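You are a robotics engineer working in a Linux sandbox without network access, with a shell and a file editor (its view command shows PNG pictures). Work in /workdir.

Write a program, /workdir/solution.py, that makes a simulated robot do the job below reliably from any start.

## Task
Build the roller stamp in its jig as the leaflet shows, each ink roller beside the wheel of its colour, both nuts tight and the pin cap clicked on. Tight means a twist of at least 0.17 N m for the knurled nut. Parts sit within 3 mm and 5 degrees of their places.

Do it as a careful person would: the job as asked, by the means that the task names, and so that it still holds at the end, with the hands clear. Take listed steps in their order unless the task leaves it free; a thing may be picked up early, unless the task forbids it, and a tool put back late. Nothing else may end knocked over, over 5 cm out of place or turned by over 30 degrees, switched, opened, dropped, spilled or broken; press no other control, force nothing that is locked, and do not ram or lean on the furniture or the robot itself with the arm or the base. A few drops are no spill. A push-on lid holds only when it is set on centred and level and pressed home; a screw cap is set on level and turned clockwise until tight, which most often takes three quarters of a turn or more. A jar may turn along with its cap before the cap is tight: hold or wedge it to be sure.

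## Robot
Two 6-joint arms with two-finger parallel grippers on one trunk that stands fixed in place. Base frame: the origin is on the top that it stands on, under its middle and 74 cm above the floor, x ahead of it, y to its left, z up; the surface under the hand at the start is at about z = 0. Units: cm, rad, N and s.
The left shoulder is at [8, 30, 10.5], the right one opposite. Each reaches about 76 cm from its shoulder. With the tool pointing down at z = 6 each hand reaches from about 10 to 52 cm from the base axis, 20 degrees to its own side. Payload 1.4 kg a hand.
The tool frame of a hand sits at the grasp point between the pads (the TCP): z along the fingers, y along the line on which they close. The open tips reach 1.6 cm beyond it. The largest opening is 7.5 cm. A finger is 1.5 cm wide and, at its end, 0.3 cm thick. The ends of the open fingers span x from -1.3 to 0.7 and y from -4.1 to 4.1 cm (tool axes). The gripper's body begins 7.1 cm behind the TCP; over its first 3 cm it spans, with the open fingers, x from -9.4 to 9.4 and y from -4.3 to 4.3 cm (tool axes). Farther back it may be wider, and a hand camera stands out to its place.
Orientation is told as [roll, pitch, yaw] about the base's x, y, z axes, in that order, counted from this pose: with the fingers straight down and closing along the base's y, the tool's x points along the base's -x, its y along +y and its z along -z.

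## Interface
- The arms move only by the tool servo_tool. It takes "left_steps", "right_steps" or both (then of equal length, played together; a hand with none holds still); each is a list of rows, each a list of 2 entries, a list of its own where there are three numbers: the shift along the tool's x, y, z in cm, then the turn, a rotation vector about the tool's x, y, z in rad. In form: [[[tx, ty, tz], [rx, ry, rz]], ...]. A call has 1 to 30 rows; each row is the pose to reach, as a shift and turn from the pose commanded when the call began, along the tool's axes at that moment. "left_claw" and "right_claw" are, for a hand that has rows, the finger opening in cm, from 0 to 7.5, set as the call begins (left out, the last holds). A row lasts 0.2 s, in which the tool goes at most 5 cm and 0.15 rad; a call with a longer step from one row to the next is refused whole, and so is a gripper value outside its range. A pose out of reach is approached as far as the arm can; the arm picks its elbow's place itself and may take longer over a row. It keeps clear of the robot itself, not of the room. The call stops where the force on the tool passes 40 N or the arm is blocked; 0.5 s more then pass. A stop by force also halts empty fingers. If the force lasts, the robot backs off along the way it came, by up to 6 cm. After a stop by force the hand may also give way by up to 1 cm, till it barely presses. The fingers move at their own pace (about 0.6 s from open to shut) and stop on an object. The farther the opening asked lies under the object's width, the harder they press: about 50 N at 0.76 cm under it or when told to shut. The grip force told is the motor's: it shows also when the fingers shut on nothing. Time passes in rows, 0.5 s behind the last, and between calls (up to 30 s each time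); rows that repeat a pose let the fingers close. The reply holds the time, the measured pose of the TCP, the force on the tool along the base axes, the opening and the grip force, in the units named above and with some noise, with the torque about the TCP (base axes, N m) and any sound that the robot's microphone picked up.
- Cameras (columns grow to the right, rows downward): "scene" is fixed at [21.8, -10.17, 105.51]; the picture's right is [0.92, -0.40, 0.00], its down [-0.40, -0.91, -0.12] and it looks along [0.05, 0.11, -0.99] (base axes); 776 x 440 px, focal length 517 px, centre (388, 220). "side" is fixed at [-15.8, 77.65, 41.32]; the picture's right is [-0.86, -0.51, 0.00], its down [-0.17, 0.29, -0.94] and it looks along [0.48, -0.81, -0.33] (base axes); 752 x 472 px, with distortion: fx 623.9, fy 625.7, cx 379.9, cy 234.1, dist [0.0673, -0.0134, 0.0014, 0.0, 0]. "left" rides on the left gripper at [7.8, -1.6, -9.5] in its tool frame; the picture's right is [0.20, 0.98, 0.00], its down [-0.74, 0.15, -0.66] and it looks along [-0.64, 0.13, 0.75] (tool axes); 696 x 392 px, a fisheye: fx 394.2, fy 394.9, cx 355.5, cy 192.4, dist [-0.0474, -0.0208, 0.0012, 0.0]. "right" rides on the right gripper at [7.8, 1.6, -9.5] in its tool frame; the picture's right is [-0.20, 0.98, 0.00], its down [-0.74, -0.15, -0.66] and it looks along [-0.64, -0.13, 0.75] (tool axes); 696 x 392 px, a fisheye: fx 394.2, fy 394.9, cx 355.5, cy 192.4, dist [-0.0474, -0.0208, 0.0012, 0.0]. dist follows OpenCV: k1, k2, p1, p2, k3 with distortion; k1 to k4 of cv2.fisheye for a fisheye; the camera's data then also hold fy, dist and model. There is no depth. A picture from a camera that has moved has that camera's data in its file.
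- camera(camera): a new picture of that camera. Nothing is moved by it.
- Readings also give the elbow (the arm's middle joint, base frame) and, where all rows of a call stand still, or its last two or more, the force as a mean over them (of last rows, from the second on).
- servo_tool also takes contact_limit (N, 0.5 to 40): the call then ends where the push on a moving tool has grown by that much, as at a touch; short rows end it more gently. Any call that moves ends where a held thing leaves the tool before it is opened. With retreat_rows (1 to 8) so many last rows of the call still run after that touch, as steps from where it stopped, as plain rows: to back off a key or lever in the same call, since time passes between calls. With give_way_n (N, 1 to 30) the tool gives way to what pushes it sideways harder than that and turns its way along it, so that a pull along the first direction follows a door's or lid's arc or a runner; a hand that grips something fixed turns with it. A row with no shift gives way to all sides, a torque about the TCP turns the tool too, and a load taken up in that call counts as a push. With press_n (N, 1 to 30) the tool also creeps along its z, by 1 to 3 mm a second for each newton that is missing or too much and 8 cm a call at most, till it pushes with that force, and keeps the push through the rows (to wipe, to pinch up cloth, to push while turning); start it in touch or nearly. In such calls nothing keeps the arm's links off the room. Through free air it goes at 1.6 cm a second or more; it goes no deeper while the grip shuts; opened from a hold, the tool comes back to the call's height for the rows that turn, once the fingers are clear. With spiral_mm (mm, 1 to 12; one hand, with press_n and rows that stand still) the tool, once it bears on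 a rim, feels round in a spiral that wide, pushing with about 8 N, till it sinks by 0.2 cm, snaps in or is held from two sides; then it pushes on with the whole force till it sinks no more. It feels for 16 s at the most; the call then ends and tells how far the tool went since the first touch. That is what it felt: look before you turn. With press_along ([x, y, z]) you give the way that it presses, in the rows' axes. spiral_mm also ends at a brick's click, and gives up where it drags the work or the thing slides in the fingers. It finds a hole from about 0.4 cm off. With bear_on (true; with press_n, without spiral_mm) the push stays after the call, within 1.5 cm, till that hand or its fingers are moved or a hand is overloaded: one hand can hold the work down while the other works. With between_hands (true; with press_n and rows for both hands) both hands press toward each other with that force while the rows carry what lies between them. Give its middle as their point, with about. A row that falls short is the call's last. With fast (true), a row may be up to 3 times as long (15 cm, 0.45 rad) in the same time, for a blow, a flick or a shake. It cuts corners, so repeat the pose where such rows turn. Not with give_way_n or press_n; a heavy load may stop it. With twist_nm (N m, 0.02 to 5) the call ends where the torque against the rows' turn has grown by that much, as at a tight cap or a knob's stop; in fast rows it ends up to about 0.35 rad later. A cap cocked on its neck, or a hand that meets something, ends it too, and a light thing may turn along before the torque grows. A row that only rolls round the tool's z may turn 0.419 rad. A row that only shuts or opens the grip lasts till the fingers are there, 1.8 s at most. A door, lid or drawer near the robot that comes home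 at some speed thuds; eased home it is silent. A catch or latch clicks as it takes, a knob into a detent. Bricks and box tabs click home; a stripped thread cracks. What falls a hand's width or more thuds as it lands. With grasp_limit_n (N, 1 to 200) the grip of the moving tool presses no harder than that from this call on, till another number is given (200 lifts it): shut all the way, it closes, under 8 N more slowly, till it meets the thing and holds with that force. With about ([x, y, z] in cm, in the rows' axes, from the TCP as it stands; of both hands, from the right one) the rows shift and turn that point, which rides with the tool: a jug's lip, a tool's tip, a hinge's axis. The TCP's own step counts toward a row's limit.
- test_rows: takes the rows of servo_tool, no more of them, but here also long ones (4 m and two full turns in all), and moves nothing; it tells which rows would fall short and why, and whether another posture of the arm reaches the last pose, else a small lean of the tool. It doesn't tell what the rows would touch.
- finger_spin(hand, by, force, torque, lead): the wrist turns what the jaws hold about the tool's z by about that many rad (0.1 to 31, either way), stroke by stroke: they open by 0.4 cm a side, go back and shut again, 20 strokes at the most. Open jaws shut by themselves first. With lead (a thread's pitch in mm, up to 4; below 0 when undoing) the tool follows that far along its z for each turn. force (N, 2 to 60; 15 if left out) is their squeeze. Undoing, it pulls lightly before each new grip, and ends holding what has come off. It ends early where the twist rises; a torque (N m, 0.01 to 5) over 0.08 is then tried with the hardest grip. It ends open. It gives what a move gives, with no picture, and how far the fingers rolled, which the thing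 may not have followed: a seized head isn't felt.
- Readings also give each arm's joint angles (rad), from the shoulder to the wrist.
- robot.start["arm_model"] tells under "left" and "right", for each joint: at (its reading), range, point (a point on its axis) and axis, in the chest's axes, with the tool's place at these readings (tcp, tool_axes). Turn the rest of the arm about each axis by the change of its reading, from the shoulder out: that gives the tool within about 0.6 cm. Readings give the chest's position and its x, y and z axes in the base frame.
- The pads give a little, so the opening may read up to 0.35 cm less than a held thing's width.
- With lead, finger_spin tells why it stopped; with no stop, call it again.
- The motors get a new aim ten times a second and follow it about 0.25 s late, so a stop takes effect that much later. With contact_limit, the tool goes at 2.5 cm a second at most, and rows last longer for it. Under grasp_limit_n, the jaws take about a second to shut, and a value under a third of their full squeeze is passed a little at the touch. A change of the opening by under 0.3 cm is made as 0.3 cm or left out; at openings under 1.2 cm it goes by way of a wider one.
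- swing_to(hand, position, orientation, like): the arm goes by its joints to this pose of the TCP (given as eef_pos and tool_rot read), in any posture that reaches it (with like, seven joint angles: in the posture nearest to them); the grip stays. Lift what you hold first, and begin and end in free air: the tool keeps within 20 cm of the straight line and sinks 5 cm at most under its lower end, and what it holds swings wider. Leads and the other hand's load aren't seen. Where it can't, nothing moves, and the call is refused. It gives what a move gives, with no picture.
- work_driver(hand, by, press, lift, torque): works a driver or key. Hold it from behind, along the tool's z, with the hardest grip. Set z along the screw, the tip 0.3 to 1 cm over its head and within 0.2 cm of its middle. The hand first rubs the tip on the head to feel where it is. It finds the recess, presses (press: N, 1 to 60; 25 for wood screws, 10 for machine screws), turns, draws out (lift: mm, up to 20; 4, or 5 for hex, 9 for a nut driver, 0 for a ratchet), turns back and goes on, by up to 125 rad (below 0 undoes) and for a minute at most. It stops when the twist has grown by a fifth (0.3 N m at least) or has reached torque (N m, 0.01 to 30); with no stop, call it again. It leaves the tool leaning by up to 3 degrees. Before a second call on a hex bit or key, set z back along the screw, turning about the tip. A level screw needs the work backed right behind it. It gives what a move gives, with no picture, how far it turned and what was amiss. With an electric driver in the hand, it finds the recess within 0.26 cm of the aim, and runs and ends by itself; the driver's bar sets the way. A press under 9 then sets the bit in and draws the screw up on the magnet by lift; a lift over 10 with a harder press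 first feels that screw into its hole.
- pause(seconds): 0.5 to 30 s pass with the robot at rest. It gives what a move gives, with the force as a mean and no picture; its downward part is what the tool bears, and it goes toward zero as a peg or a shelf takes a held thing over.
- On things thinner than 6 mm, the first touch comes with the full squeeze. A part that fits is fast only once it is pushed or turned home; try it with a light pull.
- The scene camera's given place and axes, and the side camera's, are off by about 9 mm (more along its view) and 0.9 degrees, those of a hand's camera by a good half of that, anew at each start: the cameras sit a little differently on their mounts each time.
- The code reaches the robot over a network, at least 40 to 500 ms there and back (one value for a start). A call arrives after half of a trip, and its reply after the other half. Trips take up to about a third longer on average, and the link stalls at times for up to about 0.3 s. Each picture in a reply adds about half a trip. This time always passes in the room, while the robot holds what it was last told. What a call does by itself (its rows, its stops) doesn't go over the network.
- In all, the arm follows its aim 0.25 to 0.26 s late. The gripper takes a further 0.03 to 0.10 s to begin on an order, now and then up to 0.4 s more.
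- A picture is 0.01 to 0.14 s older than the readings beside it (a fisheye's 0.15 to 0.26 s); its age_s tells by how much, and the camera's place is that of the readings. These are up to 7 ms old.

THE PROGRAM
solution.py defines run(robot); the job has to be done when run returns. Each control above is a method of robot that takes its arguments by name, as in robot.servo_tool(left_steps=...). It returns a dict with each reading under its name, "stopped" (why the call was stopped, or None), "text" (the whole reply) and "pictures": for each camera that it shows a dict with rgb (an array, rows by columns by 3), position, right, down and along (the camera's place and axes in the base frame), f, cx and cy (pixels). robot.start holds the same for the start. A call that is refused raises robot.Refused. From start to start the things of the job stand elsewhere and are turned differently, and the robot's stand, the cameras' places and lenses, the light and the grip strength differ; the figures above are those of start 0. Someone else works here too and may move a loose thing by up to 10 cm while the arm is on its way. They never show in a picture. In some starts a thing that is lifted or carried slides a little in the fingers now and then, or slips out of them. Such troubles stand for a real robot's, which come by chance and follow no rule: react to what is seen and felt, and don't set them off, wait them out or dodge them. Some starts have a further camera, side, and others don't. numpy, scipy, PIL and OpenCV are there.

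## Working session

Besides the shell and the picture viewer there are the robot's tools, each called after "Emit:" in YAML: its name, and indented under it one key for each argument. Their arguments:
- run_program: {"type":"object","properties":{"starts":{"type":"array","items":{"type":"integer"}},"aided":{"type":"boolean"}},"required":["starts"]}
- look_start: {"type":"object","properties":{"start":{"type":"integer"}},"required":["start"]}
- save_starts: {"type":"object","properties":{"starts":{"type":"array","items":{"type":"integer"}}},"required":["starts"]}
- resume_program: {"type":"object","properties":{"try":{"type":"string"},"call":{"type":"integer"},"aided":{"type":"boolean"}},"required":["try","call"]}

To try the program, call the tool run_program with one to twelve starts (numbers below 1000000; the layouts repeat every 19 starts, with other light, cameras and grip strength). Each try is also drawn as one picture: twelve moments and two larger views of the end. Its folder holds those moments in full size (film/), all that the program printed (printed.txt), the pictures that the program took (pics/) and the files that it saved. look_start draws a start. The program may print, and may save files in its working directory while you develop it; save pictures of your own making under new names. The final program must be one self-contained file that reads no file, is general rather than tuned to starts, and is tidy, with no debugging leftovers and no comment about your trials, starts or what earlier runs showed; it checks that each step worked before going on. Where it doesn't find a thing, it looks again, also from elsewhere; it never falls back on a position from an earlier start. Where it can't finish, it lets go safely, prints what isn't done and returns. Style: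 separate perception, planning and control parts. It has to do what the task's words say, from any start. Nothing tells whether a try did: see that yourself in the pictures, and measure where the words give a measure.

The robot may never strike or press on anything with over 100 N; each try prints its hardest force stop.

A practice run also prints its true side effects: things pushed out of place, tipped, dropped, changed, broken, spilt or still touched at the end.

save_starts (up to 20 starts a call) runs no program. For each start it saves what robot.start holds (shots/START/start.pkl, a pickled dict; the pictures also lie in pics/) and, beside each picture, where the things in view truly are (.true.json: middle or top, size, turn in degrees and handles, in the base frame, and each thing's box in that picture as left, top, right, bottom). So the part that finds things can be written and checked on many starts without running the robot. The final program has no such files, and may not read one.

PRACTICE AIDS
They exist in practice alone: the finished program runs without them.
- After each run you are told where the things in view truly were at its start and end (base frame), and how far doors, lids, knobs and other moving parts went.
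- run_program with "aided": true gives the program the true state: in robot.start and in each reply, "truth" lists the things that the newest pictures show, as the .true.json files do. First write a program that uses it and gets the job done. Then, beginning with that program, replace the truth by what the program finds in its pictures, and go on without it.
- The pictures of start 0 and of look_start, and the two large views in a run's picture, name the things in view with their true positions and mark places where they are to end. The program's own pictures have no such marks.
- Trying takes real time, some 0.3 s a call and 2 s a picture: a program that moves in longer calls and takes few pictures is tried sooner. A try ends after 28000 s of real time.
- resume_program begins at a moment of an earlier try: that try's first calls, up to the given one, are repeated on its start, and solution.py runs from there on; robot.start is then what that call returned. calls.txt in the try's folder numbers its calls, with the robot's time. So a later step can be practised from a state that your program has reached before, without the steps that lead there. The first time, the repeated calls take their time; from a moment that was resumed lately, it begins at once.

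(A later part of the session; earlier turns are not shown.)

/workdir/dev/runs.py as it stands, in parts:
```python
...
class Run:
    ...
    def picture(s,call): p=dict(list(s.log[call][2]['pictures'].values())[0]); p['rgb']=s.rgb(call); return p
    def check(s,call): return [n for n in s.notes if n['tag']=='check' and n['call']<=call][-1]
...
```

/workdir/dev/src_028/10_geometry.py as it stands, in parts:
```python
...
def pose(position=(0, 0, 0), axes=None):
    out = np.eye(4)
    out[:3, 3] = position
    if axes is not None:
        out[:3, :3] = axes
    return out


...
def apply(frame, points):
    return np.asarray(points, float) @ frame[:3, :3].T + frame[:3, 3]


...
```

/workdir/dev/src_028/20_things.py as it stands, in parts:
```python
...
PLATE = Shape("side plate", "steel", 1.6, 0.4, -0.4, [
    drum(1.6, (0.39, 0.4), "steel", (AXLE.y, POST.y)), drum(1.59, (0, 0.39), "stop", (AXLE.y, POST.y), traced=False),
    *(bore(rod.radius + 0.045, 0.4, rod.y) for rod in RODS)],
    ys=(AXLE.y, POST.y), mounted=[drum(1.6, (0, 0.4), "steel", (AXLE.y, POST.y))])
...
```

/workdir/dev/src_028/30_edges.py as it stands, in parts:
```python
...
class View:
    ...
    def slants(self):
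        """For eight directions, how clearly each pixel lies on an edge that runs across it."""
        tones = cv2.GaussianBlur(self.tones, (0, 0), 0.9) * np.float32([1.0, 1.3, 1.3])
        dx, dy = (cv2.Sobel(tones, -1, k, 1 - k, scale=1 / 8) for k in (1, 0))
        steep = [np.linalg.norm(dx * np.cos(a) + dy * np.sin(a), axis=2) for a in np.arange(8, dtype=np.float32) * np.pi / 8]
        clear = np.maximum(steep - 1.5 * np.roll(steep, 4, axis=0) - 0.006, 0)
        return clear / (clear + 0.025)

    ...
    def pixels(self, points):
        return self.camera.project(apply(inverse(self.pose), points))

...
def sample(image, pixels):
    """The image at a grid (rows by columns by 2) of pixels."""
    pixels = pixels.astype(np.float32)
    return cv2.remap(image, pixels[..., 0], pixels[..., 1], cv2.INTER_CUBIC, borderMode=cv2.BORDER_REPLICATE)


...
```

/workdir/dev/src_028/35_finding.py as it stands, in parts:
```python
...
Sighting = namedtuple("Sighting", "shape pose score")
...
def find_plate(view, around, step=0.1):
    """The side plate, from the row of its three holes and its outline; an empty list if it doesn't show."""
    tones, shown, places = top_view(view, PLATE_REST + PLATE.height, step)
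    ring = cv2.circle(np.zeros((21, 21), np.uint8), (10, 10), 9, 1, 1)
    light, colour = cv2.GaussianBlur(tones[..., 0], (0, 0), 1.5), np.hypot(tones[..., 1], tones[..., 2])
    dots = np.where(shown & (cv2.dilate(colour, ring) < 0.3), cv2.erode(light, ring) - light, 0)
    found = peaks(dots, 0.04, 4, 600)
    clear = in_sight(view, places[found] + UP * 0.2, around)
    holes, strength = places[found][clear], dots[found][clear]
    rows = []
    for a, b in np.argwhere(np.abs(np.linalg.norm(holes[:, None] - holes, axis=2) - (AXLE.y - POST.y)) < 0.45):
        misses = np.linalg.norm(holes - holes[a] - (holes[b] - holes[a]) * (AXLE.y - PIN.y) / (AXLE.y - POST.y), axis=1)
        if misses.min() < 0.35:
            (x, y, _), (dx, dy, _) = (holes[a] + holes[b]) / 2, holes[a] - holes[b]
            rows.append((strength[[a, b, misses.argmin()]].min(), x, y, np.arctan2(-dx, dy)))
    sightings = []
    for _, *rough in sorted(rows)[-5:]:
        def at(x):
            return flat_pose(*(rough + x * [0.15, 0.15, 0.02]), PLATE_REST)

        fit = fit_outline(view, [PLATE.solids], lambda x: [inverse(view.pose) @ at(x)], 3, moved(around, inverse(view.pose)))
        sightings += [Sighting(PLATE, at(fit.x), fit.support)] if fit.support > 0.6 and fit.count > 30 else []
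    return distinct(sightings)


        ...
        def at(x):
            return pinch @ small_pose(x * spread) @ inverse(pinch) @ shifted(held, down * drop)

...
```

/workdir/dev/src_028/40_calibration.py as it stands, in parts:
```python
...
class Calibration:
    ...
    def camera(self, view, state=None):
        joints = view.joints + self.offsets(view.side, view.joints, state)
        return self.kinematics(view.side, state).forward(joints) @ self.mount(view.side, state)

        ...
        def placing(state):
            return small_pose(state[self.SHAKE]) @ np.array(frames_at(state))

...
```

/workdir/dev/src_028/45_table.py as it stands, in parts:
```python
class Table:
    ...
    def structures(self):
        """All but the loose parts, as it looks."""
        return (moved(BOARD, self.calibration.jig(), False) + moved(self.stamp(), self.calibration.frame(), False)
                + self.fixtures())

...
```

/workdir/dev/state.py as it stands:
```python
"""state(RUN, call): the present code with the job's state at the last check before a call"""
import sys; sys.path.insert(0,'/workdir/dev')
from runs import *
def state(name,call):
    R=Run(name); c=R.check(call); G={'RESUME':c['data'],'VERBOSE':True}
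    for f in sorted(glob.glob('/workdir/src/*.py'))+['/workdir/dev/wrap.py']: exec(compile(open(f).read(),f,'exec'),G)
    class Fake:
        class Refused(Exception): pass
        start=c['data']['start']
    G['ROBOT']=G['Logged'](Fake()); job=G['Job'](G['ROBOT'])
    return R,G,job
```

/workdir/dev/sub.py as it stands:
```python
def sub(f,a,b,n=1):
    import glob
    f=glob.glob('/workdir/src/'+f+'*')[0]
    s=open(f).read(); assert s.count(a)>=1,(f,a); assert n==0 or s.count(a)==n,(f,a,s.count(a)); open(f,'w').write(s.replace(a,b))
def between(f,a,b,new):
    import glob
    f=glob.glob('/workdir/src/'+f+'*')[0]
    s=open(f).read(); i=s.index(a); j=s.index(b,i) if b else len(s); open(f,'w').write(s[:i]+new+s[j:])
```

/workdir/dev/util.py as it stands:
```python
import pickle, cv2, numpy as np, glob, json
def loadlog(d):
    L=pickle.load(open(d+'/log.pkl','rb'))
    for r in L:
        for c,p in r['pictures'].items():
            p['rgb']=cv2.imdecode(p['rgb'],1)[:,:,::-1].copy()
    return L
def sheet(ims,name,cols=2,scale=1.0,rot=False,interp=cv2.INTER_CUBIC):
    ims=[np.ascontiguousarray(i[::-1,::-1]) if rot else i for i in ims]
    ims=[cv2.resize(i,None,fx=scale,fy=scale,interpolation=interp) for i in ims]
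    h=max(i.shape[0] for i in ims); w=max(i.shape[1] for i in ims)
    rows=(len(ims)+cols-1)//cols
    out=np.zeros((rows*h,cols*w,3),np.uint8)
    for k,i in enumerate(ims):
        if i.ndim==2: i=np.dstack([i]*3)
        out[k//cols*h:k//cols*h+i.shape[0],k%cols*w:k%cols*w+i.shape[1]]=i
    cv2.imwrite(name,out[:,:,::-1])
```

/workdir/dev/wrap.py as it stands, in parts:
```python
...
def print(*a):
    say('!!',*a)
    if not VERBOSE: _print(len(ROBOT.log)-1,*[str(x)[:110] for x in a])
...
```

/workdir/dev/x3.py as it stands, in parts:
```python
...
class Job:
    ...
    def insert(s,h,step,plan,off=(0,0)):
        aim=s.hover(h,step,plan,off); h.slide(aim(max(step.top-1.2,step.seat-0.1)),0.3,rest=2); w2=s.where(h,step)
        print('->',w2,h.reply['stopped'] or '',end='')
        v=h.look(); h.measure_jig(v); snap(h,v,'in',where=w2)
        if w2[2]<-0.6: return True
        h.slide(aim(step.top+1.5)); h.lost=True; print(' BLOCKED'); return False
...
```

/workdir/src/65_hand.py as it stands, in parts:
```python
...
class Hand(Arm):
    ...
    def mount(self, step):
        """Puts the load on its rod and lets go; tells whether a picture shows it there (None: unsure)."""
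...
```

View /tmp/a.png

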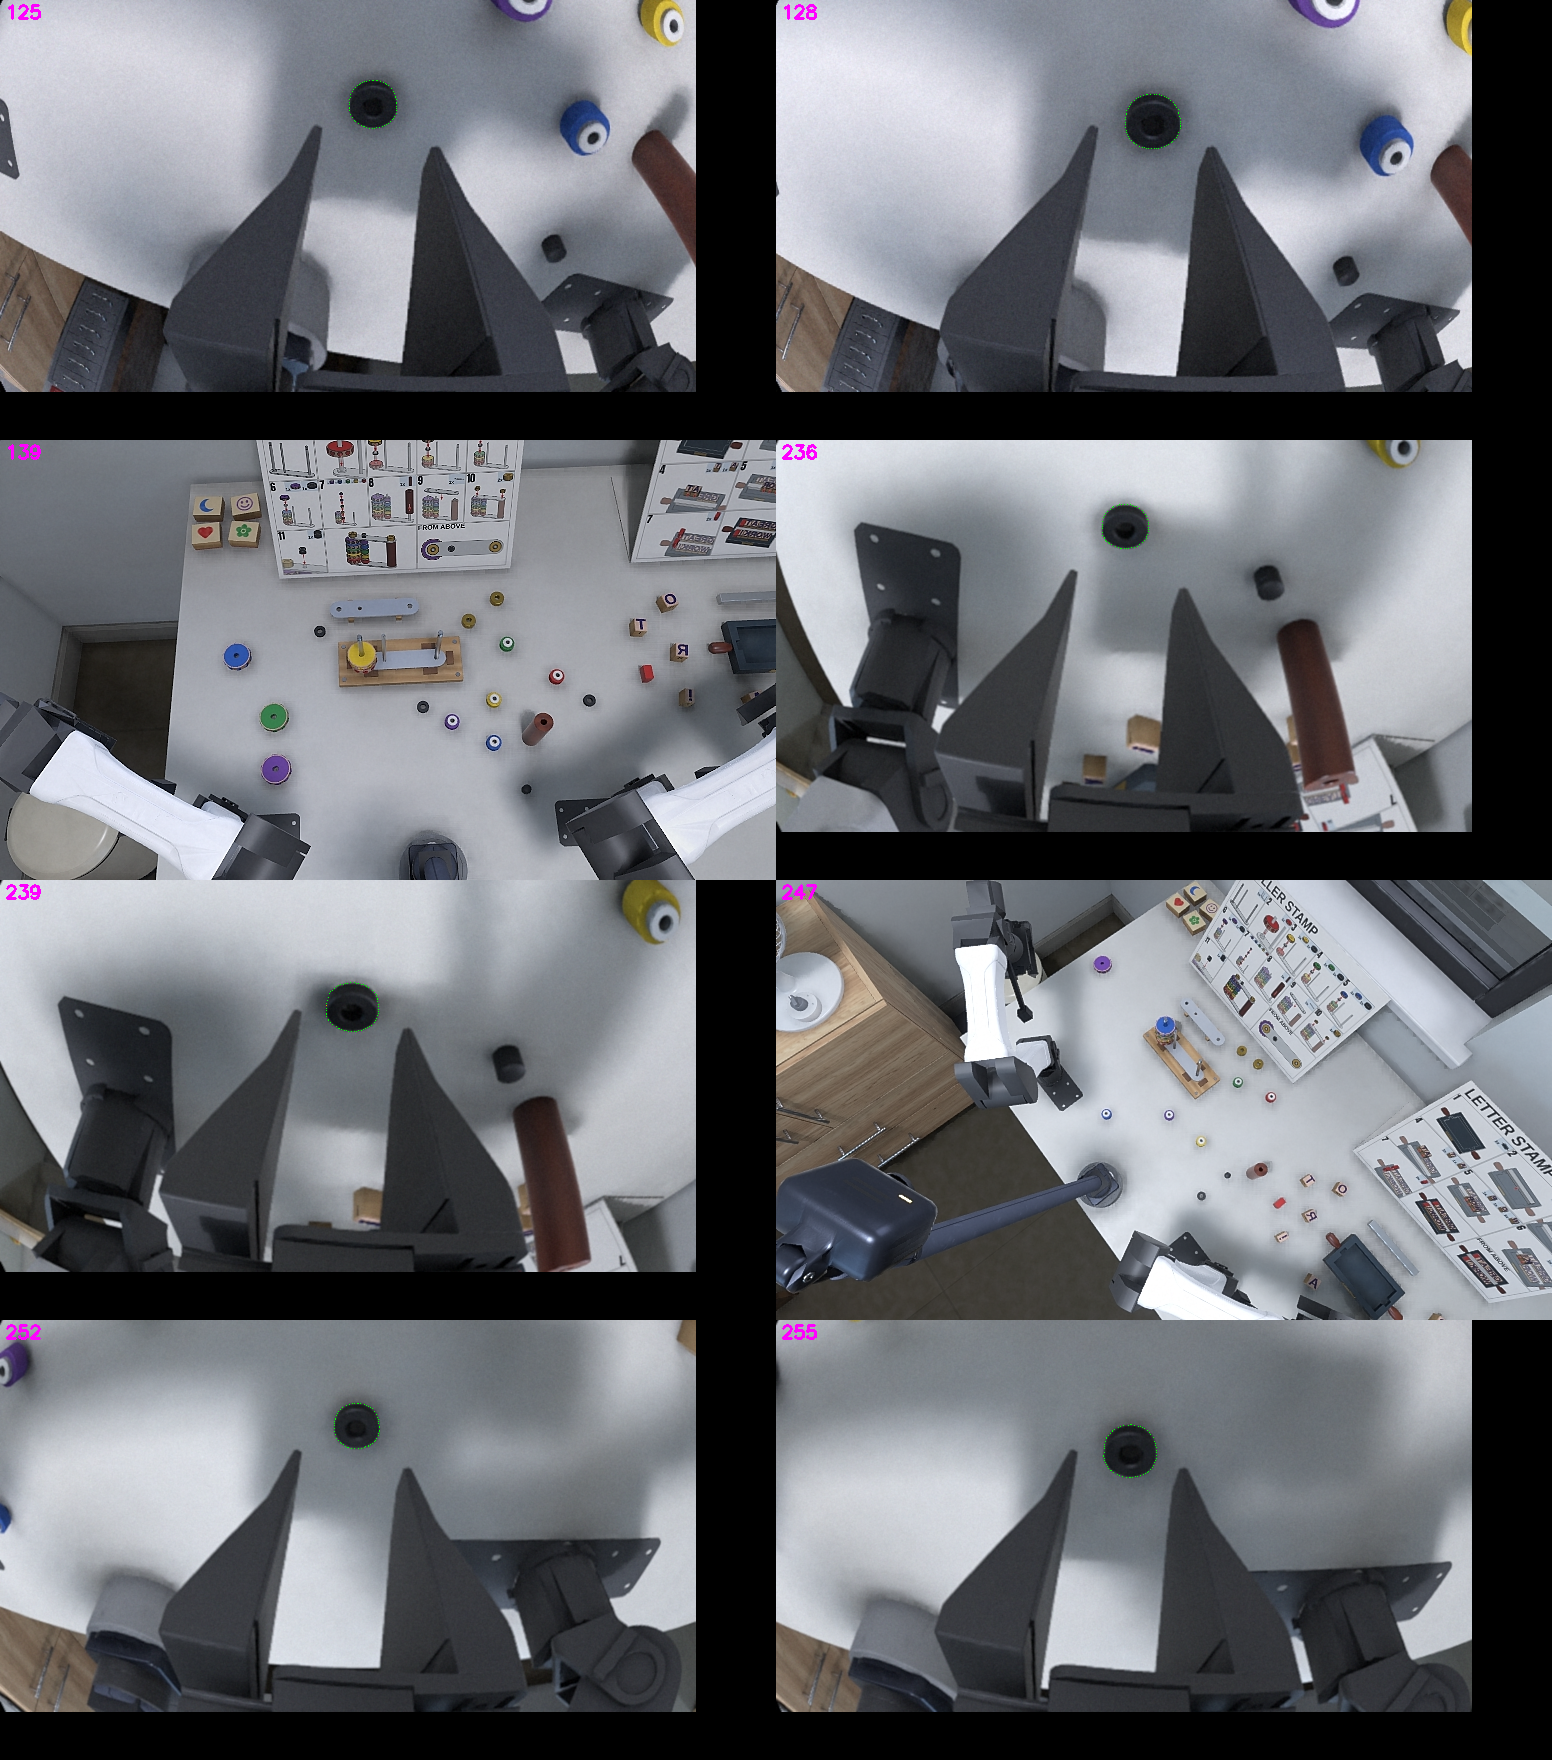

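```bash
cd /workdir; cat dev/calls.py dev/joints.py | head -40; python dev/calls.py 028_start4 128 135 | cut -c1-330;  python dev/calls.py 028_start11 239 244 | cut -c1-330; python dev/calls.py 028_start11 255 260 | cut -c1-530
```

```text
import sys; sys.path.insert(0,'/workdir/dev')
from runs import *
R=Run(sys.argv[1])
for k in range(int(sys.argv[2]),int(sys.argv[3])+1):
    n,a,r=R.log[k]
    if n=='camera': print(k,'camera',a['camera']); continue
    s='left' if 'left_steps' in a or a.get('hand')=='left' else 'right'
    print(k,n[:5],s,len(a.get(s+'_steps',[])),'claw',a.get(s+'_claw'),r.get(s+'_eef_pos'),r.get(s+'_force'),'w',r.get(s+'_width'),r.get(s+'_grip_force'),r.get('heard') or '',r.get('stopped') or '')
import sys; sys.path.insert(0,'/workdir/dev')
from runs import *
np.set_printoptions(precision=3,suppress=True,linewidth=220,floatmode='fixed')
R=Run(sys.argv[1]); last=None
for k in range(int(sys.argv[2]),int(sys.argv[3])+1):
    n,a,r=R.log[k]
    if n=='camera': print(k,'camera'); continue
    s='left' if 'left_steps' in a or a.get('hand')=='left' else 'right'
    q=np.array(r.get(s+'_joint angles'))[[0,1,3,4,5,6]]
    print(k,len(a.get(s+'_steps',[])),a.get(s+'_claw'),a.get('grasp_limit_n',''),np.array(r.get(s+'_eef_pos')).round(2).tolist(),'dq',np.round((q-(q if last is None else last))*1000).astype(int),'F',r.get(s+'_force'),'T',r.get(s+'_torque'),'w',r.get(s+'_width'),r.get(s+'_grip_force'),r.get('heard') or '')
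    last=q
print(q)
128 camera left
129 servo left 2 claw None [15.74, -2.68, 5.38] [-1.2, 0.0, -2.9] w 3.63 0.0  
130 servo left 4 claw None [15.13, -2.54, 4.06] [0.7, -0.1, 2.1] w 3.63 0.1  
131 servo left 8 claw None [15.11, -2.63, 2.18] [-1.3, -0.7, 6.0] w 3.63 0.0  
132 servo left 2 claw None [15.11, -2.63, 2.18] [-1.0, 1.0, 5.7] w 3.63 0.1  
133 servo left 1 claw 0.0 [15.18, -2.84, 2.18] [0.1, 0.8, 5.1] w 0.0 41.7  
134 servo left 1 claw 2.8 [15.02, -1.84, 2.2] [-1.0, 1.6, 6.4] w 2.77 0.1  
135 servo left 4 claw None [15.44, -2.8, 5.43] [-0.8, -0.1, -3.3] w 2.81 0.0  
239 camera left
240 servo left 2 claw None [17.34, -17.0, 6.47] [-0.9, -0.2, -3.3] w 3.63 0.0  
241 servo left 4 claw None [16.65, -16.56, 4.22] [0.8, -1.7, 2.6] w 3.63 0.1  
242 servo left 7 claw None [16.46, -16.62, 2.97] [2.3, -9.7, 0.7] w 3.63 0.0  
243 servo left 4 claw None [16.96, -17.05, 5.76] [-2.1, 8.9, -1.3] w 3.63 0.1  
244 servo left 30 claw None [19.59, 44.29, 19.95] [2.6, 0.7, 2.3] w 3.63 0.1  
255 camera left
256 servo left 2 claw None [17.22, -17.18, 6.84] [-0.1, 1.3, -2.2] w 3.63 0.1  
257 servo left 4 claw None [16.4, -16.76, 4.11] [0.5, -0.4, 1.4] w 3.63 0.1  
258 servo left 7 claw None [16.11, -16.35, 2.55] [-0.1, 2.5, 3.4] w 3.63 0.1  
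259 swing left 0 claw None [16.18, -16.33, 2.6] [-0.4, 1.0, 1.1] w 3.63 0.1  
260 servo left 4 claw None [16.57, -16.83, 4.75] [-2.1, 8.1, -2.0] w 3.63 0.1  
```

```bash
cd /workdir; python dev/joints.py 028_start11 239 244;  python dev/joints.py 028_start11 256 260; python - <<'E'
import sys; sys.path.insert(0,'/workdir/dev')
from runs import *
R=Run('028_start11'); print(R.log[258][2]['text'][:600]); print(R.log[242][2]['text'][:600])
R=Run('028_start4');print(R.log[133][2]['text'][:600]);print(R.log[134][2]['text'][:600])
E
python dev/joints.py 028_start4 129 136
```

```text
239 camera
240 2 None  [17.34, -17.0, 6.47] dq [0 0 0 0 0 0] F [-0.9, -0.2, -3.3] T [-0.1, -0.08, 0.03] w 3.63 0.0 
241 4 None  [16.65, -16.56, 4.22] dq [ 10  24  44 -21   2  16] F [0.8, -1.7, 2.6] T [0.12, 0.08, -0.06] w 3.63 0.1 
242 7 None  [16.46, -16.62, 2.97] dq [  7 -19  85 -82  12   9] F [2.3, -9.7, 0.7] T [0.1, 0.06, -0.06] w 3.63 0.0 
243 4 None  [16.96, -17.05, 5.76] dq [  -8   12 -134  107   -7  -16] F [-2.1, 8.9, -1.3] T [-0.09, -0.07, 0.06] w 3.63 0.1 
244 30 None  [19.59, 44.29, 19.95] dq [-2128 -1314  1005   104    35    54] F [2.6, 0.7, 2.3] T [0.12, -0.04, 0.03] w 3.63 0.1 
[-0.782 -0.480  1.904  1.265  1.595 -0.030]
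256 2 None  [17.22, -17.18, 6.84] dq [0 0 0 0 0 0] F [-0.1, 1.3, -2.2] T [-0.1, -0.08, 0.12] w 3.63 0.1 
257 4 None  [16.4, -16.76, 4.11] dq [ 18  41  33 -21   5  19] F [0.5, -0.4, 1.4] T [0.1, 0.09, -0.09] w 3.63 0.1 
258 7 None  [16.11, -16.35, 2.55] dq [  7  -4  69 -56   6   9] F [-0.1, 2.5, 3.4] T [0.02, 0.11, -0.07] w 3.63 0.1 
259 0 None  [16.18, -16.33, 2.6] dq [-2 -2  0  2 -2  0] F [-0.4, 1.0, 1.1] T [-0.11, 0.04, -0.07] w 3.63 0.1 
260 4 None  [16.57, -16.83, 4.75] dq [ -9  -5 -73  58  -4 -19] F [-2.1, 8.1, -2.0] T [-0.13, -0.09, 0.1] w 3.63 0.1 
[ 1.436  0.780  1.054  1.285  1.574 -1.916]
clock: 608.4
left_eef_pos: [16.11, -16.35, 2.55]
left_tool_rot: [0.0, 0.009, 2.939]
left_force: [-0.1, 2.5, 3.4]
left_torque: [0.02, 0.11, -0.07]
left_width: 3.63
left_grip_force: 0.1
left_joint angles: [1.447, 0.787, 0.0, 1.127, 1.225, 1.58, -1.897]
left_elbow: [8.6, 9.51, 29.09]
left hand out of reach, approached as far as the arm can: row 5 (row 5: the arm would meet the robot's body; short by 0.5 cm and 0.0 rad)
right_eef_pos: [14.04, -43.92, 18.4]
right_tool_rot: [-0.019, -0.435, -1.063]
right_force: [-0.4, -0.2, -0.9]
right_torque: [-0.02, -0.01, 0.0]
right_width: 7.5
right_grip_force: 0
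clock: 564.5
left_eef_pos: [16.46, -16.62, 2.97]
left_tool_rot: [0.012, -0.231, -1.424]
left_force: [2.3, -9.7, 0.7]
left_mean force: [2.79, -9.34, 1.02]
left_torque: [0.1, 0.06, -0.06]
left_width: 3.63
left_grip_force: 0.0
left_joint angles: [1.354, 0.822, 0.0, 1.033, 1.054, 1.567, -0.068]
left_elbow: [10.62, 9.21, 28.52]
right_eef_pos: [14.03, -43.92, 18.4]
right_tool_rot: [-0.021, -0.435, -1.063]
right_force: [0.2, -0.4, 1.0]
right_mean force: [0.44, -0.05, 0.01]
right_torque: [0.01, 0.0, -0.03]
right_width: 7.5
right_grip_force: 0.1
right_joint angles: [-1.018, -0.614, 0.0, 2.019, 1.304, 1
clock: 313.5
left_eef_pos: [15.18, -2.84, 2.18]
left_tool_rot: [0.021, 0.0, -3.035]
left_force: [0.1, 0.8, 5.1]
left_mean force: [-0.27, 0.68, 5.37]
left_torque: [0.04, 0.13, 0.04]
left_width: 0.0
left_grip_force: 41.7
left_joint angles: [1.428, 0.3, 0.0, 1.897, 0.923, 1.571, -1.607]
left_elbow: [7.41, 20.29, 35.71]
right_eef_pos: [13.74, -43.1, 18.02]
right_tool_rot: [-0.014, -0.396, -1.065]
right_force: [0.2, -0.4, 0.3]
right_mean force: [0.28, 0.11, 0.27]
right_torque: [0.01, 0.03, -0.01]
right_width: 7.49
right_grip_force: 0.1
right_joint angles: [-1.016, -0.614, 0.0, 2.026, 1.335, 1.604, 
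clock: 314.7
left_eef_pos: [15.02, -1.84, 2.2]
left_tool_rot: [-0.022, 0.005, -3.039]
left_force: [-1.0, 1.6, 6.4]
left_mean force: [-1.12, 1.63, 7.18]
left_torque: [-0.02, 0.13, 0.01]
left_width: 2.77
left_grip_force: 0.1
left_joint angles: [1.431, 0.3, 0.0, 1.897, 0.967, 1.576, -1.607]
left_elbow: [7.41, 20.29, 35.71]
right_eef_pos: [13.74, -43.1, 18.02]
right_tool_rot: [-0.014, -0.396, -1.065]
right_force: [0.5, 0.7, -0.7]
right_mean force: [0.27, 0.15, 0.36]
right_torque: [0.03, 0.07, -0.03]
right_width: 7.49
right_grip_force: 0.0
right_joint angles: [-1.016, -0.614, 0.0, 2.026, 1.335, 1.6
129 2 None  [15.74, -2.68, 5.38] dq [0 0 0 0 0 0] F [-1.2, 0.0, -2.9] T [-0.09, -0.09, 0.08] w 3.63 0.0 
130 4 None  [15.13, -2.54, 4.06] dq [ 26  21  30 -34  18  28] F [0.7, -0.1, 2.1] T [0.08, 0.1, -0.07] w 3.63 0.1 
131 8 None  [15.11, -2.63, 2.18] dq [  2  29  40 -65   3 -18] F [-1.3, -0.7, 6.0] T [0.0, 0.09, 0.06] w 3.63 0.0 
132 2 None  [15.11, -2.63, 2.18] dq [0 0 0 0 0 0] F [-1.0, 1.0, 5.7] T [-0.04, 0.12, 0.08] w 3.63 0.1 
133 1 0.0 200 [15.18, -2.84, 2.18] dq [ 0  0  0 -9  2 -1] F [0.1, 0.8, 5.1] T [0.04, 0.13, 0.04] w 0.0 41.7 
134 1 2.8  [15.02, -1.84, 2.2] dq [ 3  0  0 44  5  0] F [-1.0, 1.6, 6.4] T [-0.02, 0.13, 0.01] w 2.77 0.1 
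135 4 None  [15.44, -2.8, 5.43] dq [-17 -49 -73  66 -17  12] F [-0.8, -0.1, -3.3] T [-0.08, -0.1, -0.07] w 2.81 0.0 
136 30 None  [18.23, 41.98, 21.49] dq [-2095  -993   183   183    47  1351] F [1.7, -0.1, 3.1] T [0.13, -0.04, 0.0] w 2.81 0.1 
[-0.681 -0.742  2.007  1.216  1.606 -0.244]
```

```bash
cd /workdir; cat > solution.py <<'E'
def run(robot):
    robot.camera(camera="left")
    r=robot.servo_tool(left_steps=[[[0,0,0],[0,0,0]]],left_claw=2.6); print(r['left_width'],r['left_eef_pos'],r['left_force'])
    robot.camera(camera="left")
    r=robot.servo_tool(left_steps=[[[0,0,0],[0,0,0]]],left_claw=1.2); print(r['left_width'],r['left_eef_pos'],r['left_force'])
    robot.camera(camera="left")
E
```

```text
(no output)
```

Emit:
resume_program:
  try: "runs/028_start4"
  call: 132

```text
start 4: the program ran to its end; ended at 316 s after 5 calls; force stops 0; side effects: spacer is still touched; picture: runs/031_start4/film.png
truly, at the start (base frame, cm): red picture wheel middle [34.0, 18.1, 0.6], turned -94.0 degrees; red ink roller middle [29.8, -23.2, 1.0], turned -55.0 degrees; yellow picture wheel middle [44.5, 22.4, 0.6], turned -105.0 degrees; spacer ring middle [24.3, 10.7, 0.4], turned -97.0 degrees; yellow ink roller middle [26.2, -12.2, 1.0], turned -107.0 degrees; green picture wheel middle [25.1, 24.4, 0.6], turned -139.0 degrees; spacer ring middle [15.6, -1.9, 0.4], turned 175.0 degrees; green ink roller middle [36.2, -15.6, 1.0], turned 106.0 degrees; blue picture wheel middle [36.3, 31.0, 0.6], turned 115.0 degrees; spacer ring middle [25.6, -28.2, 0.4], turned 69.0 degrees; blue ink roller middle [19.0, -11.4, 1.0], turned 176.0 degrees; purple picture wheel middle [16.4, 23.9, 0.6], turned -100.0 degrees; spacer ring middle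 [40.5, 16.7, 0.4], turned 87.0 degrees; purple ink roller middle [22.8, -5.0, 1.0], turned 102.0 degrees; wooden grip middle [19.8, -17.7, 4.8], turned 144.0 degrees; side plate middle [44.0, 7.0, 1.3], turned -90.0 degrees
truly, at the end (base frame, cm): red picture wheel middle [34.0, 9.3, 2.6], turned -63.0 degrees; red ink roller middle [29.8, -23.2, 1.0], turned -55.0 degrees; yellow picture wheel middle [34.0, 9.4, 4.5], turned -114.0 degrees; spacer ring middle [34.0, 9.3, 3.5], turned 141.0 degrees; yellow ink roller middle [26.2, -12.2, 1.0], turned -107.0 degrees; green picture wheel middle [25.1, 24.4, 0.6], turned -139.0 degrees; spacer ring middle [15.6, -2.2, 0.4], turned -172.0 degrees; green ink roller middle [36.2, -15.6, 1.0], turned 106.0 degrees; blue picture wheel middle [36.3, 31.0, 0.6], turned 115.0 degrees; spacer ring middle [25.6, -28.2, 0.4], turned 69.0 degrees; blue ink roller middle [19.0, -11.4, 1.0], turned 176.0 degrees; purple picture wheel middle [16.4, 23.9, 0.6], turned -100.0 degrees; spacer ring middle [40.5, 16.7, 0.4], turned 87.0 degrees; purple ink roller middle [22.8, -5.0, 1.0], turned 102.0 degrees; wooden grip middle [19.8, -17.7, 4.8], turned 144.0 degrees; side plate middle [44.0, 7.0, 1.3], turned -90.0 degrees
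2.61 [15.18, -2.83, 2.17] [-0.8, 1.4, 5.4]
1.79 [15.18, -2.91, 2.17] [0.7, -0.7, 4.1]
```

```bash
cd /workdir; python - <<'E'
import sys,glob,cv2; sys.path.insert(0,'dev')
from util import sheet
fs=sorted(glob.glob('runs/031_start4/pics/*left.png'))[-3:]; print(fs)
sheet([cv2.resize(cv2.imread(f)[100:260,270:450,::-1],None,fx=3,fy=3,interpolation=cv2.INTER_CUBIC) for f in fs],'/tmp/a.png',3)
E
```

```text
['runs/031_start4/pics/165_left.png', 'runs/031_start4/pics/167_left.png', 'runs/031_start4/pics/169_left.png']
```

View /tmp/a.png

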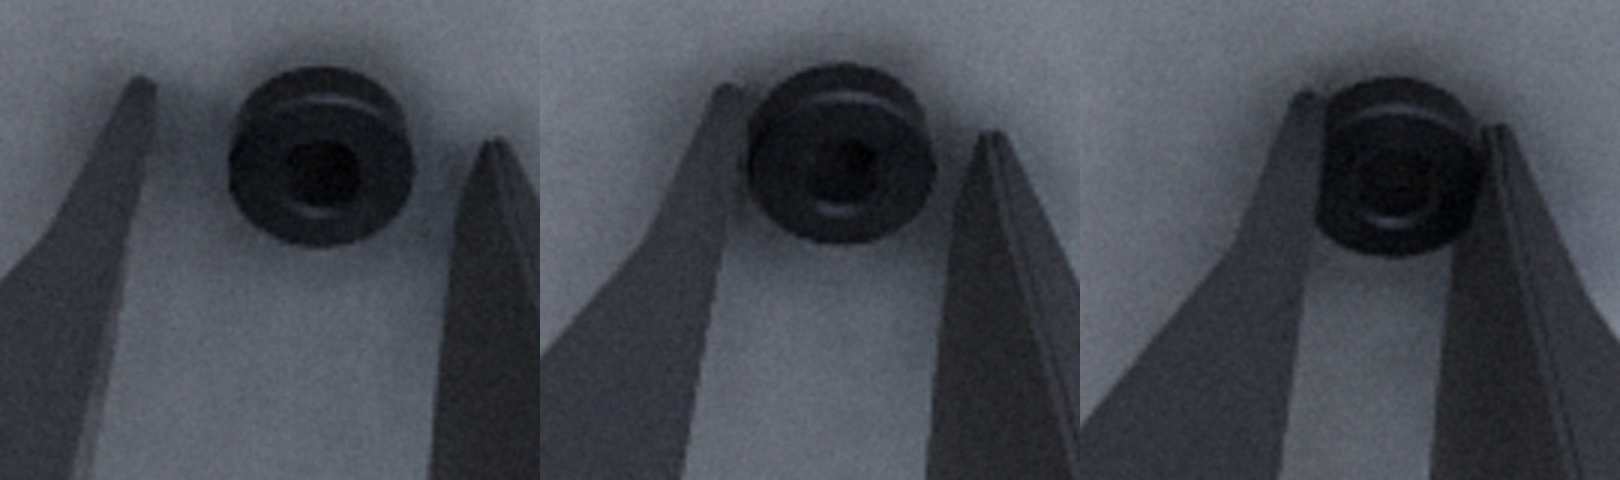

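```bash
cd /workdir; cat > solution.py <<'E'
def run(robot):
    S=[[[0,0,0],[0,0,0]]]
    for w,f in ((1.2,10),(1.2,200)):
        r=robot.servo_tool(left_steps=S,left_claw=w,grasp_limit_n=f); print(r['clock'],r['left_width'],r['left_grip_force'],r['left_eef_pos'],r['left_force'])
    r=robot.servo_tool(left_steps=S*2); print(r['clock'],r['left_width'],r['left_grip_force'],r['left_eef_pos'],r['left_force'])
    r=robot.servo_tool(left_steps=S,left_claw=0); print(r['clock'],r['left_width'],r['left_grip_force'],r['left_eef_pos'],r['left_force'])
E
```

```text
(no output)
```

Emit:
resume_program:
  try: "runs/028_start4"
  call: 132

```text
start 4: the program ran to its end; ended at 318 s after 4 calls; force stops 0; side effects: none; picture: runs/032_start4/film.png
truly, at the start (base frame, cm): red picture wheel middle [34.0, 18.1, 0.6], turned -94.0 degrees; red ink roller middle [29.8, -23.2, 1.0], turned -55.0 degrees; yellow picture wheel middle [44.5, 22.4, 0.6], turned -105.0 degrees; spacer ring middle [24.3, 10.7, 0.4], turned -97.0 degrees; yellow ink roller middle [26.2, -12.2, 1.0], turned -107.0 degrees; green picture wheel middle [25.1, 24.4, 0.6], turned -139.0 degrees; spacer ring middle [15.6, -1.9, 0.4], turned 175.0 degrees; green ink roller middle [36.2, -15.6, 1.0], turned 106.0 degrees; blue picture wheel middle [36.3, 31.0, 0.6], turned 115.0 degrees; spacer ring middle [25.6, -28.2, 0.4], turned 69.0 degrees; blue ink roller middle [19.0, -11.4, 1.0], turned 176.0 degrees; purple picture wheel middle [16.4, 23.9, 0.6], turned -100.0 degrees; spacer ring middle [40.5, 16.7, 0.4], turned 87.0 degrees; purple ink roller middle [22.8, -5.0, 1.0], turned 102.0 degrees; wooden grip middle [19.8, -17.7, 4.8], turned 144.0 degrees; side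 plate middle [44.0, 7.0, 1.3], turned -90.0 degrees
truly, at the end (base frame, cm): red picture wheel middle [34.0, 9.3, 2.6], turned -63.0 degrees; red ink roller middle [29.8, -23.2, 1.0], turned -55.0 degrees; yellow picture wheel middle [34.0, 9.4, 4.5], turned -114.0 degrees; yellow ink roller middle [26.2, -12.2, 1.0], turned -107.0 degrees; green picture wheel middle [25.1, 24.4, 0.6], turned -139.0 degrees; spacer ring middle [21.8, -0.3, 0.4], turned -46.0 degrees; green ink roller middle [36.2, -15.6, 1.0], turned 106.0 degrees; blue picture wheel middle [36.3, 31.0, 0.6], turned 115.0 degrees; spacer ring middle [25.6, -28.2, 0.4], turned 69.0 degrees; blue ink roller middle [19.0, -11.4, 1.0], turned 176.0 degrees; purple picture wheel middle [16.4, 23.9, 0.6], turned -100.0 degrees; spacer ring middle [40.5, 16.7, 0.4], turned 87.0 degrees; purple ink roller middle [22.8, -5.0, 1.0], turned 102.0 degrees; wooden grip middle [19.8, -17.7, 4.8], turned 144.0 degrees; side plate middle [44.0, 7.0, 1.3], turned -90.0 degrees; knurled nut middle [41.0, -9.4, 0.6], turned -108.0 degrees
314.3 1.99 6.6 [15.15, -2.88, 2.18] [0.6, 0.6, 4.9]
315.6 1.33 0.3 [15.2, -2.9, 2.22] [0.8, 0.4, -0.4]
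316.8 1.33 0.0 [15.2, -2.9, 2.23] [0.5, 0.5, 0.1]
318.0 0.0 43.3 [15.23, -2.88, 2.24] [-0.4, 0.8, 0.4]
```

```bash
cd /workdir; cat > solution.py <<'E'
def run(robot):
    S=[[[0,0,0],[0,0,0]]]
    for w,f in ((1.2,10),(1.2,20),(1.2,28),(1.2,35),(1.2,42),(1.2,200)):
        r=robot.servo_tool(left_steps=S,left_claw=w,grasp_limit_n=f); print(f,r['left_width'],r['left_grip_force'],r['left_eef_pos'],r['left_force'])
        robot.camera(camera="left")
E
cat > dev/last.py <<'E'
import sys,glob,cv2; sys.path.insert(0,'/workdir/dev')
from util import sheet
fs=sorted(glob.glob(f'/workdir/runs/{sys.argv[1]}*/pics/*{sys.argv[2]}.png'),key=lambda f:int(f.split('/')[-1].split('_')[0]))[-int(sys.argv[3]):]
sheet([cv2.resize(cv2.imread(f)[100:230,280:440,::-1],None,fx=3,fy=3,interpolation=cv2.INTER_CUBIC) for f in fs],'/tmp/a.png',3)
E
```

```text
(no output)
```

Emit:
resume_program:
  try: "runs/028_start4"
  call: 132

```text
start 4: the program ran to its end; ended at 323 s after 12 calls; force stops 0; side effects: spacer is still touched; picture: runs/033_start4/film.png
truly, at the start (base frame, cm): red picture wheel middle [34.0, 18.1, 0.6], turned -94.0 degrees; red ink roller middle [29.8, -23.2, 1.0], turned -55.0 degrees; yellow picture wheel middle [44.5, 22.4, 0.6], turned -105.0 degrees; spacer ring middle [24.3, 10.7, 0.4], turned -97.0 degrees; yellow ink roller middle [26.2, -12.2, 1.0], turned -107.0 degrees; green picture wheel middle [25.1, 24.4, 0.6], turned -139.0 degrees; spacer ring middle [15.6, -1.9, 0.4], turned 175.0 degrees; green ink roller middle [36.2, -15.6, 1.0], turned 106.0 degrees; blue picture wheel middle [36.3, 31.0, 0.6], turned 115.0 degrees; spacer ring middle [25.6, -28.2, 0.4], turned 69.0 degrees; blue ink roller middle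 [19.0, -11.4, 1.0], turned 176.0 degrees; purple picture wheel middle [16.4, 23.9, 0.6], turned -100.0 degrees; spacer ring middle [40.5, 16.7, 0.4], turned 87.0 degrees; purple ink roller middle [22.8, -5.0, 1.0], turned 102.0 degrees; wooden grip middle [19.8, -17.7, 4.8], turned 144.0 degrees; side plate middle [44.0, 7.0, 1.3], turned -90.0 degrees
truly, at the end (base frame, cm): red picture wheel middle [34.0, 9.3, 2.6], turned -63.0 degrees; red ink roller middle [29.8, -23.2, 1.0], turned -55.0 degrees; yellow picture wheel middle [34.0, 9.4, 4.5], turned -114.0 degrees; yellow ink roller middle [26.2, -12.2, 1.0], turned -107.0 degrees; green picture wheel middle [25.1, 24.4, 0.6], turned -139.0 degrees; spacer ring middle [16.4, -2.1, 0.4], turned 176.0 degrees; green ink roller middle [36.2, -15.6, 1.0], turned 106.0 degrees; blue picture wheel middle [36.3, 31.0, 0.6], turned 115.0 degrees; spacer ring middle [25.6, -28.2, 0.4], turned 69.0 degrees; blue ink roller middle [19.0, -11.4, 1.0], turned 176.0 degrees; purple picture wheel middle [16.4, 23.9, 0.6], turned -100.0 degrees; spacer ring middle [40.5, 16.7, 0.4], turned 87.0 degrees; purple ink roller middle [22.8, -5.0, 1.0], turned 102.0 degrees; wooden grip middle [19.8, -17.7, 4.8], turned 144.0 degrees; side plate middle [44.0, 7.0, 1.3], turned -90.0 degrees; knurled nut middle [41.0, -9.4, 0.6], turned -108.0 degrees
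10 1.99 6.6 [15.15, -2.88, 2.18] [0.6, 0.6, 4.9]
20 1.83 16.8 [15.17, -2.87, 2.18] [-0.9, 2.0, 4.9]
28 1.83 27.9 [15.18, -2.87, 2.18] [-0.5, 2.1, 5.4]
35 1.83 33.9 [15.19, -2.87, 2.18] [-0.6, 1.4, 6.6]
42 1.83 33.1 [15.19, -2.87, 2.18] [0.1, 0.9, 5.4]
200 1.79 45.8 [15.2, -2.88, 2.18] [-1.0, 1.7, 6.5]
```

```bash
cd /workdir; python dev/last.py 033 left 6
```

```text
(no output)
```

View /tmp/a.png

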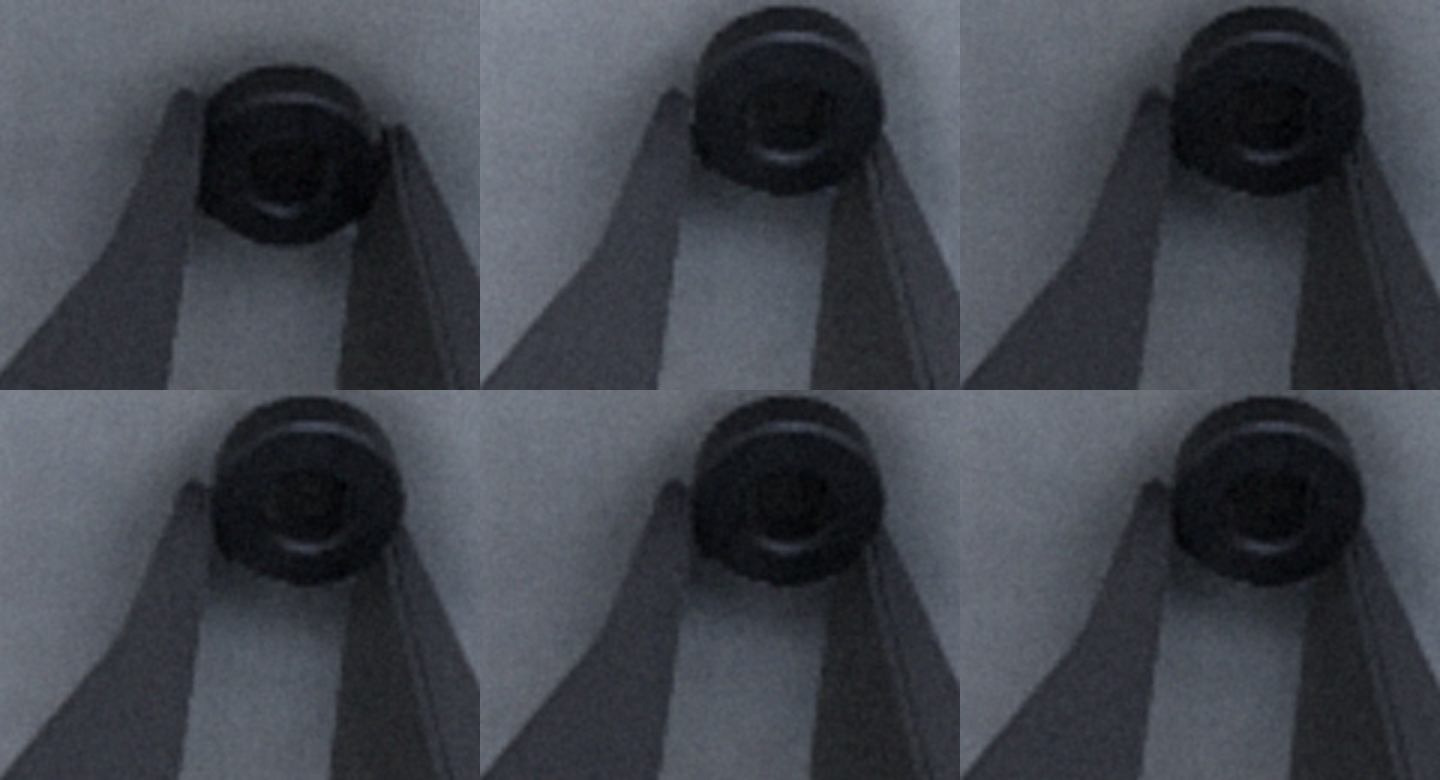

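```bash
cd /workdir; cp -r src dev/src_033; cat > /tmp/p.py <<'E'
import sys; sys.path.insert(0,'/workdir/dev')
from sub import *
# plate
sub('35','sightings += [Sighting(PLATE, at(fit.x), fit.support)] if fit.support > 0.6 and fit.count > 30 else []',
 '''face = view.pixels(apply(at(fit.x), [[(x, y, PLATE.height) for y in np.arange(-5, 1.5, 0.25)] for x in (-0.8, 0.0, 0.8)]))
        score = 0.5 + 0.5 * fit.support - 2 * np.median(sample(view.slants.max(0), face)) 
        sightings += [Sighting(PLATE, at(fit.x), score)] if score > 0.7 and fit.count > 30 else []''')
E
python /tmp/p.py; cat > /tmp/t.py <<'E'
import sys; sys.path.insert(0,'/workdir/dev')
from state import *
import glob
for name in sys.argv[1:]:
    R=Run(name); out=[]
    G=None; last=None
    for n in R.notes:
        if n['tag']!='survey' or n['call']<40: continue
        c=n['call']
        if c not in R.files: continue
        ch=R.check(c)
        if ch['index']>16 or c>600: break
        if G is None: _,G,job=state(name,c); G['VERBOSE']=False
        for o,d in zip(G['parts_of'](job),ch['data']['state']): o.__dict__.update(G['thaw'](d))
        T=job.table
        v=G['View'](R.picture(c)); v.pose=n['pose']
        cam=R.log[c][1]['camera']
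        if cam=='scene' and c%3: continue
        fits=[]
        old=G['fit_outline']
        def spy(view,bodies,placing,size,fixed=()):
            f=old(view,bodies,placing,size,fixed); P=view.pose@placing(f.x)[0]
            face=view.pixels(G['apply'](P,[[(x,y,0.4) for y in np.arange(-5,1.5,0.25)] for x in (-0.8,0,0.8)]))
            fits.append((f.support,f.count,P[:2,3],float(G['sample'](view.slants.max(0),face).mean()))); return f
        G['fit_outline']=spy
        if cam=='scene': rob=[s for side in ('left','right') for s in T.parked[side]]
        else: rob=G['moved'](G['finger_solids'](R.log[c-1][2].get(cam+'_width',7)),v.pose@G['inverse'](T.calibration.mount(cam)),False)
        G['find_plate'](v,T.structures()+rob)
        G['fit_outline']=old
        for s,k,p,e in fits:
            true=np.linalg.norm(p-T.bars[:2,3])<1.0
            if k>30: out.append((true,round(s,2),round(e,2),cam[0]))
    print(name,'true',sorted({o[1:] for o in out if o[0]},key=lambda o:o[0]-o[1])[:6],'\n   false',sorted([o[1:] for o in out if not o[0]],key=lambda o:o[0]-o[1])[-5:],flush=True)
E
(python /tmp/t.py 028_start13 028_start10 028_start0 028_start2 028_start4 028_start5 > /tmp/o1 2>&1 &  python /tmp/t.py 028_start12 028_start11 028_start1 028_start6 028_start7 028_start9 > /tmp/o2 2>&1; wait); cat /tmp/o1 /tmp/o2
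```

```text
028_start13 true [(0.32, 0.0, 'r'), (0.56, 0.0, 's'), (0.58, -0.0, 's'), (0.62, 0.0, 's'), (0.63, 0.0, 'l'), (0.65, -0.0, 'l')] 
   false [(0.21, 0.49, 'r'), (0.16, 0.42, 'r'), (0.27, 0.36, 'l'), (0.06, 0.1, 's'), (0.2, 0.03, 's')]
028_start10 true [(0.45, 0.31, 'l'), (0.5, 0.28, 'l'), (0.64, 0.0, 'l'), (0.65, 0.0, 'l'), (0.66, 0.0, 'l'), (0.67, 0.0, 'l')] 
   false [(0.09, 0.15, 'l'), (0.13, 0.13, 'l'), (0.14, 0.14, 'l'), (0.19, 0.15, 's'), (0.19, 0.15, 's')]
028_start0 true [(0.73, 0.07, 'l'), (0.97, -0.0, 's'), (1.0, -0.0, 's')] 
   false [(0.24, 0.38, 's'), (0.14, 0.04, 'l')]
028_start2 true [(0.75, 0.0, 'r'), (1.0, -0.0, 's'), (1.0, -0.01, 's')] 
   false [(0.18, 0.1, 's'), (0.34, 0.25, 's'), (0.33, 0.23, 's'), (0.39, 0.18, 's'), (0.46, 0.18, 's')]
028_start4 true [(0.48, 0.01, 'l'), (0.54, 0.01, 'l'), (1.0, -0.0, 's')] 
   false [(0.1, 0.22, 's'), (0.35, 0.46, 's'), (0.35, 0.46, 's'), (0.31, 0.42, 's'), (0.1, 0.15, 'l')]
028_start5 true [(1.0, -0.0, 's'), (1.0, -0.01, 's')] 
   false [(0.17, 0.27, 's'), (0.2, 0.28, 's'), (0.22, 0.22, 's'), (0.45, 0.44, 's'), (0.33, 0.27, 's')]
028_start12 true [(0.62, 0.16, 'l'), (0.67, 0.0, 'l'), (1.0, -0.0, 's')] 
   false [(0.14, 0.36, 's'), (0.1, 0.3, 'l')]
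028_start11 true [(0.86, -0.01, 's')] 
   false []
028_start1 true [(0.56, 0.0, 'l'), (1.0, -0.01, 's')] 
   false [(0.17, 0.37, 'r'), (0.13, 0.25, 'r')]
028_start6 true [(0.66, 0.01, 'l'), (0.68, 0.01, 'l'), (1.0, -0.01, 's')] 
   false [(0.49, 0.44, 's'), (0.33, 0.28, 's'), (0.33, 0.28, 's'), (0.15, 0.08, 's'), (0.22, 0.11, 's')]
028_start7 true [(1.0, -0.0, 's')] 
   false [(0.25, 0.45, 's'), (0.3, 0.22, 's')]
028_start9 true [(1.0, -0.0, 's')] 
   false [(0.33, 0.21, 's'), (0.36, 0.16, 's'), (0.35, 0.15, 's'), (0.38, 0.16, 's'), (0.44, 0.17, 's')]
```

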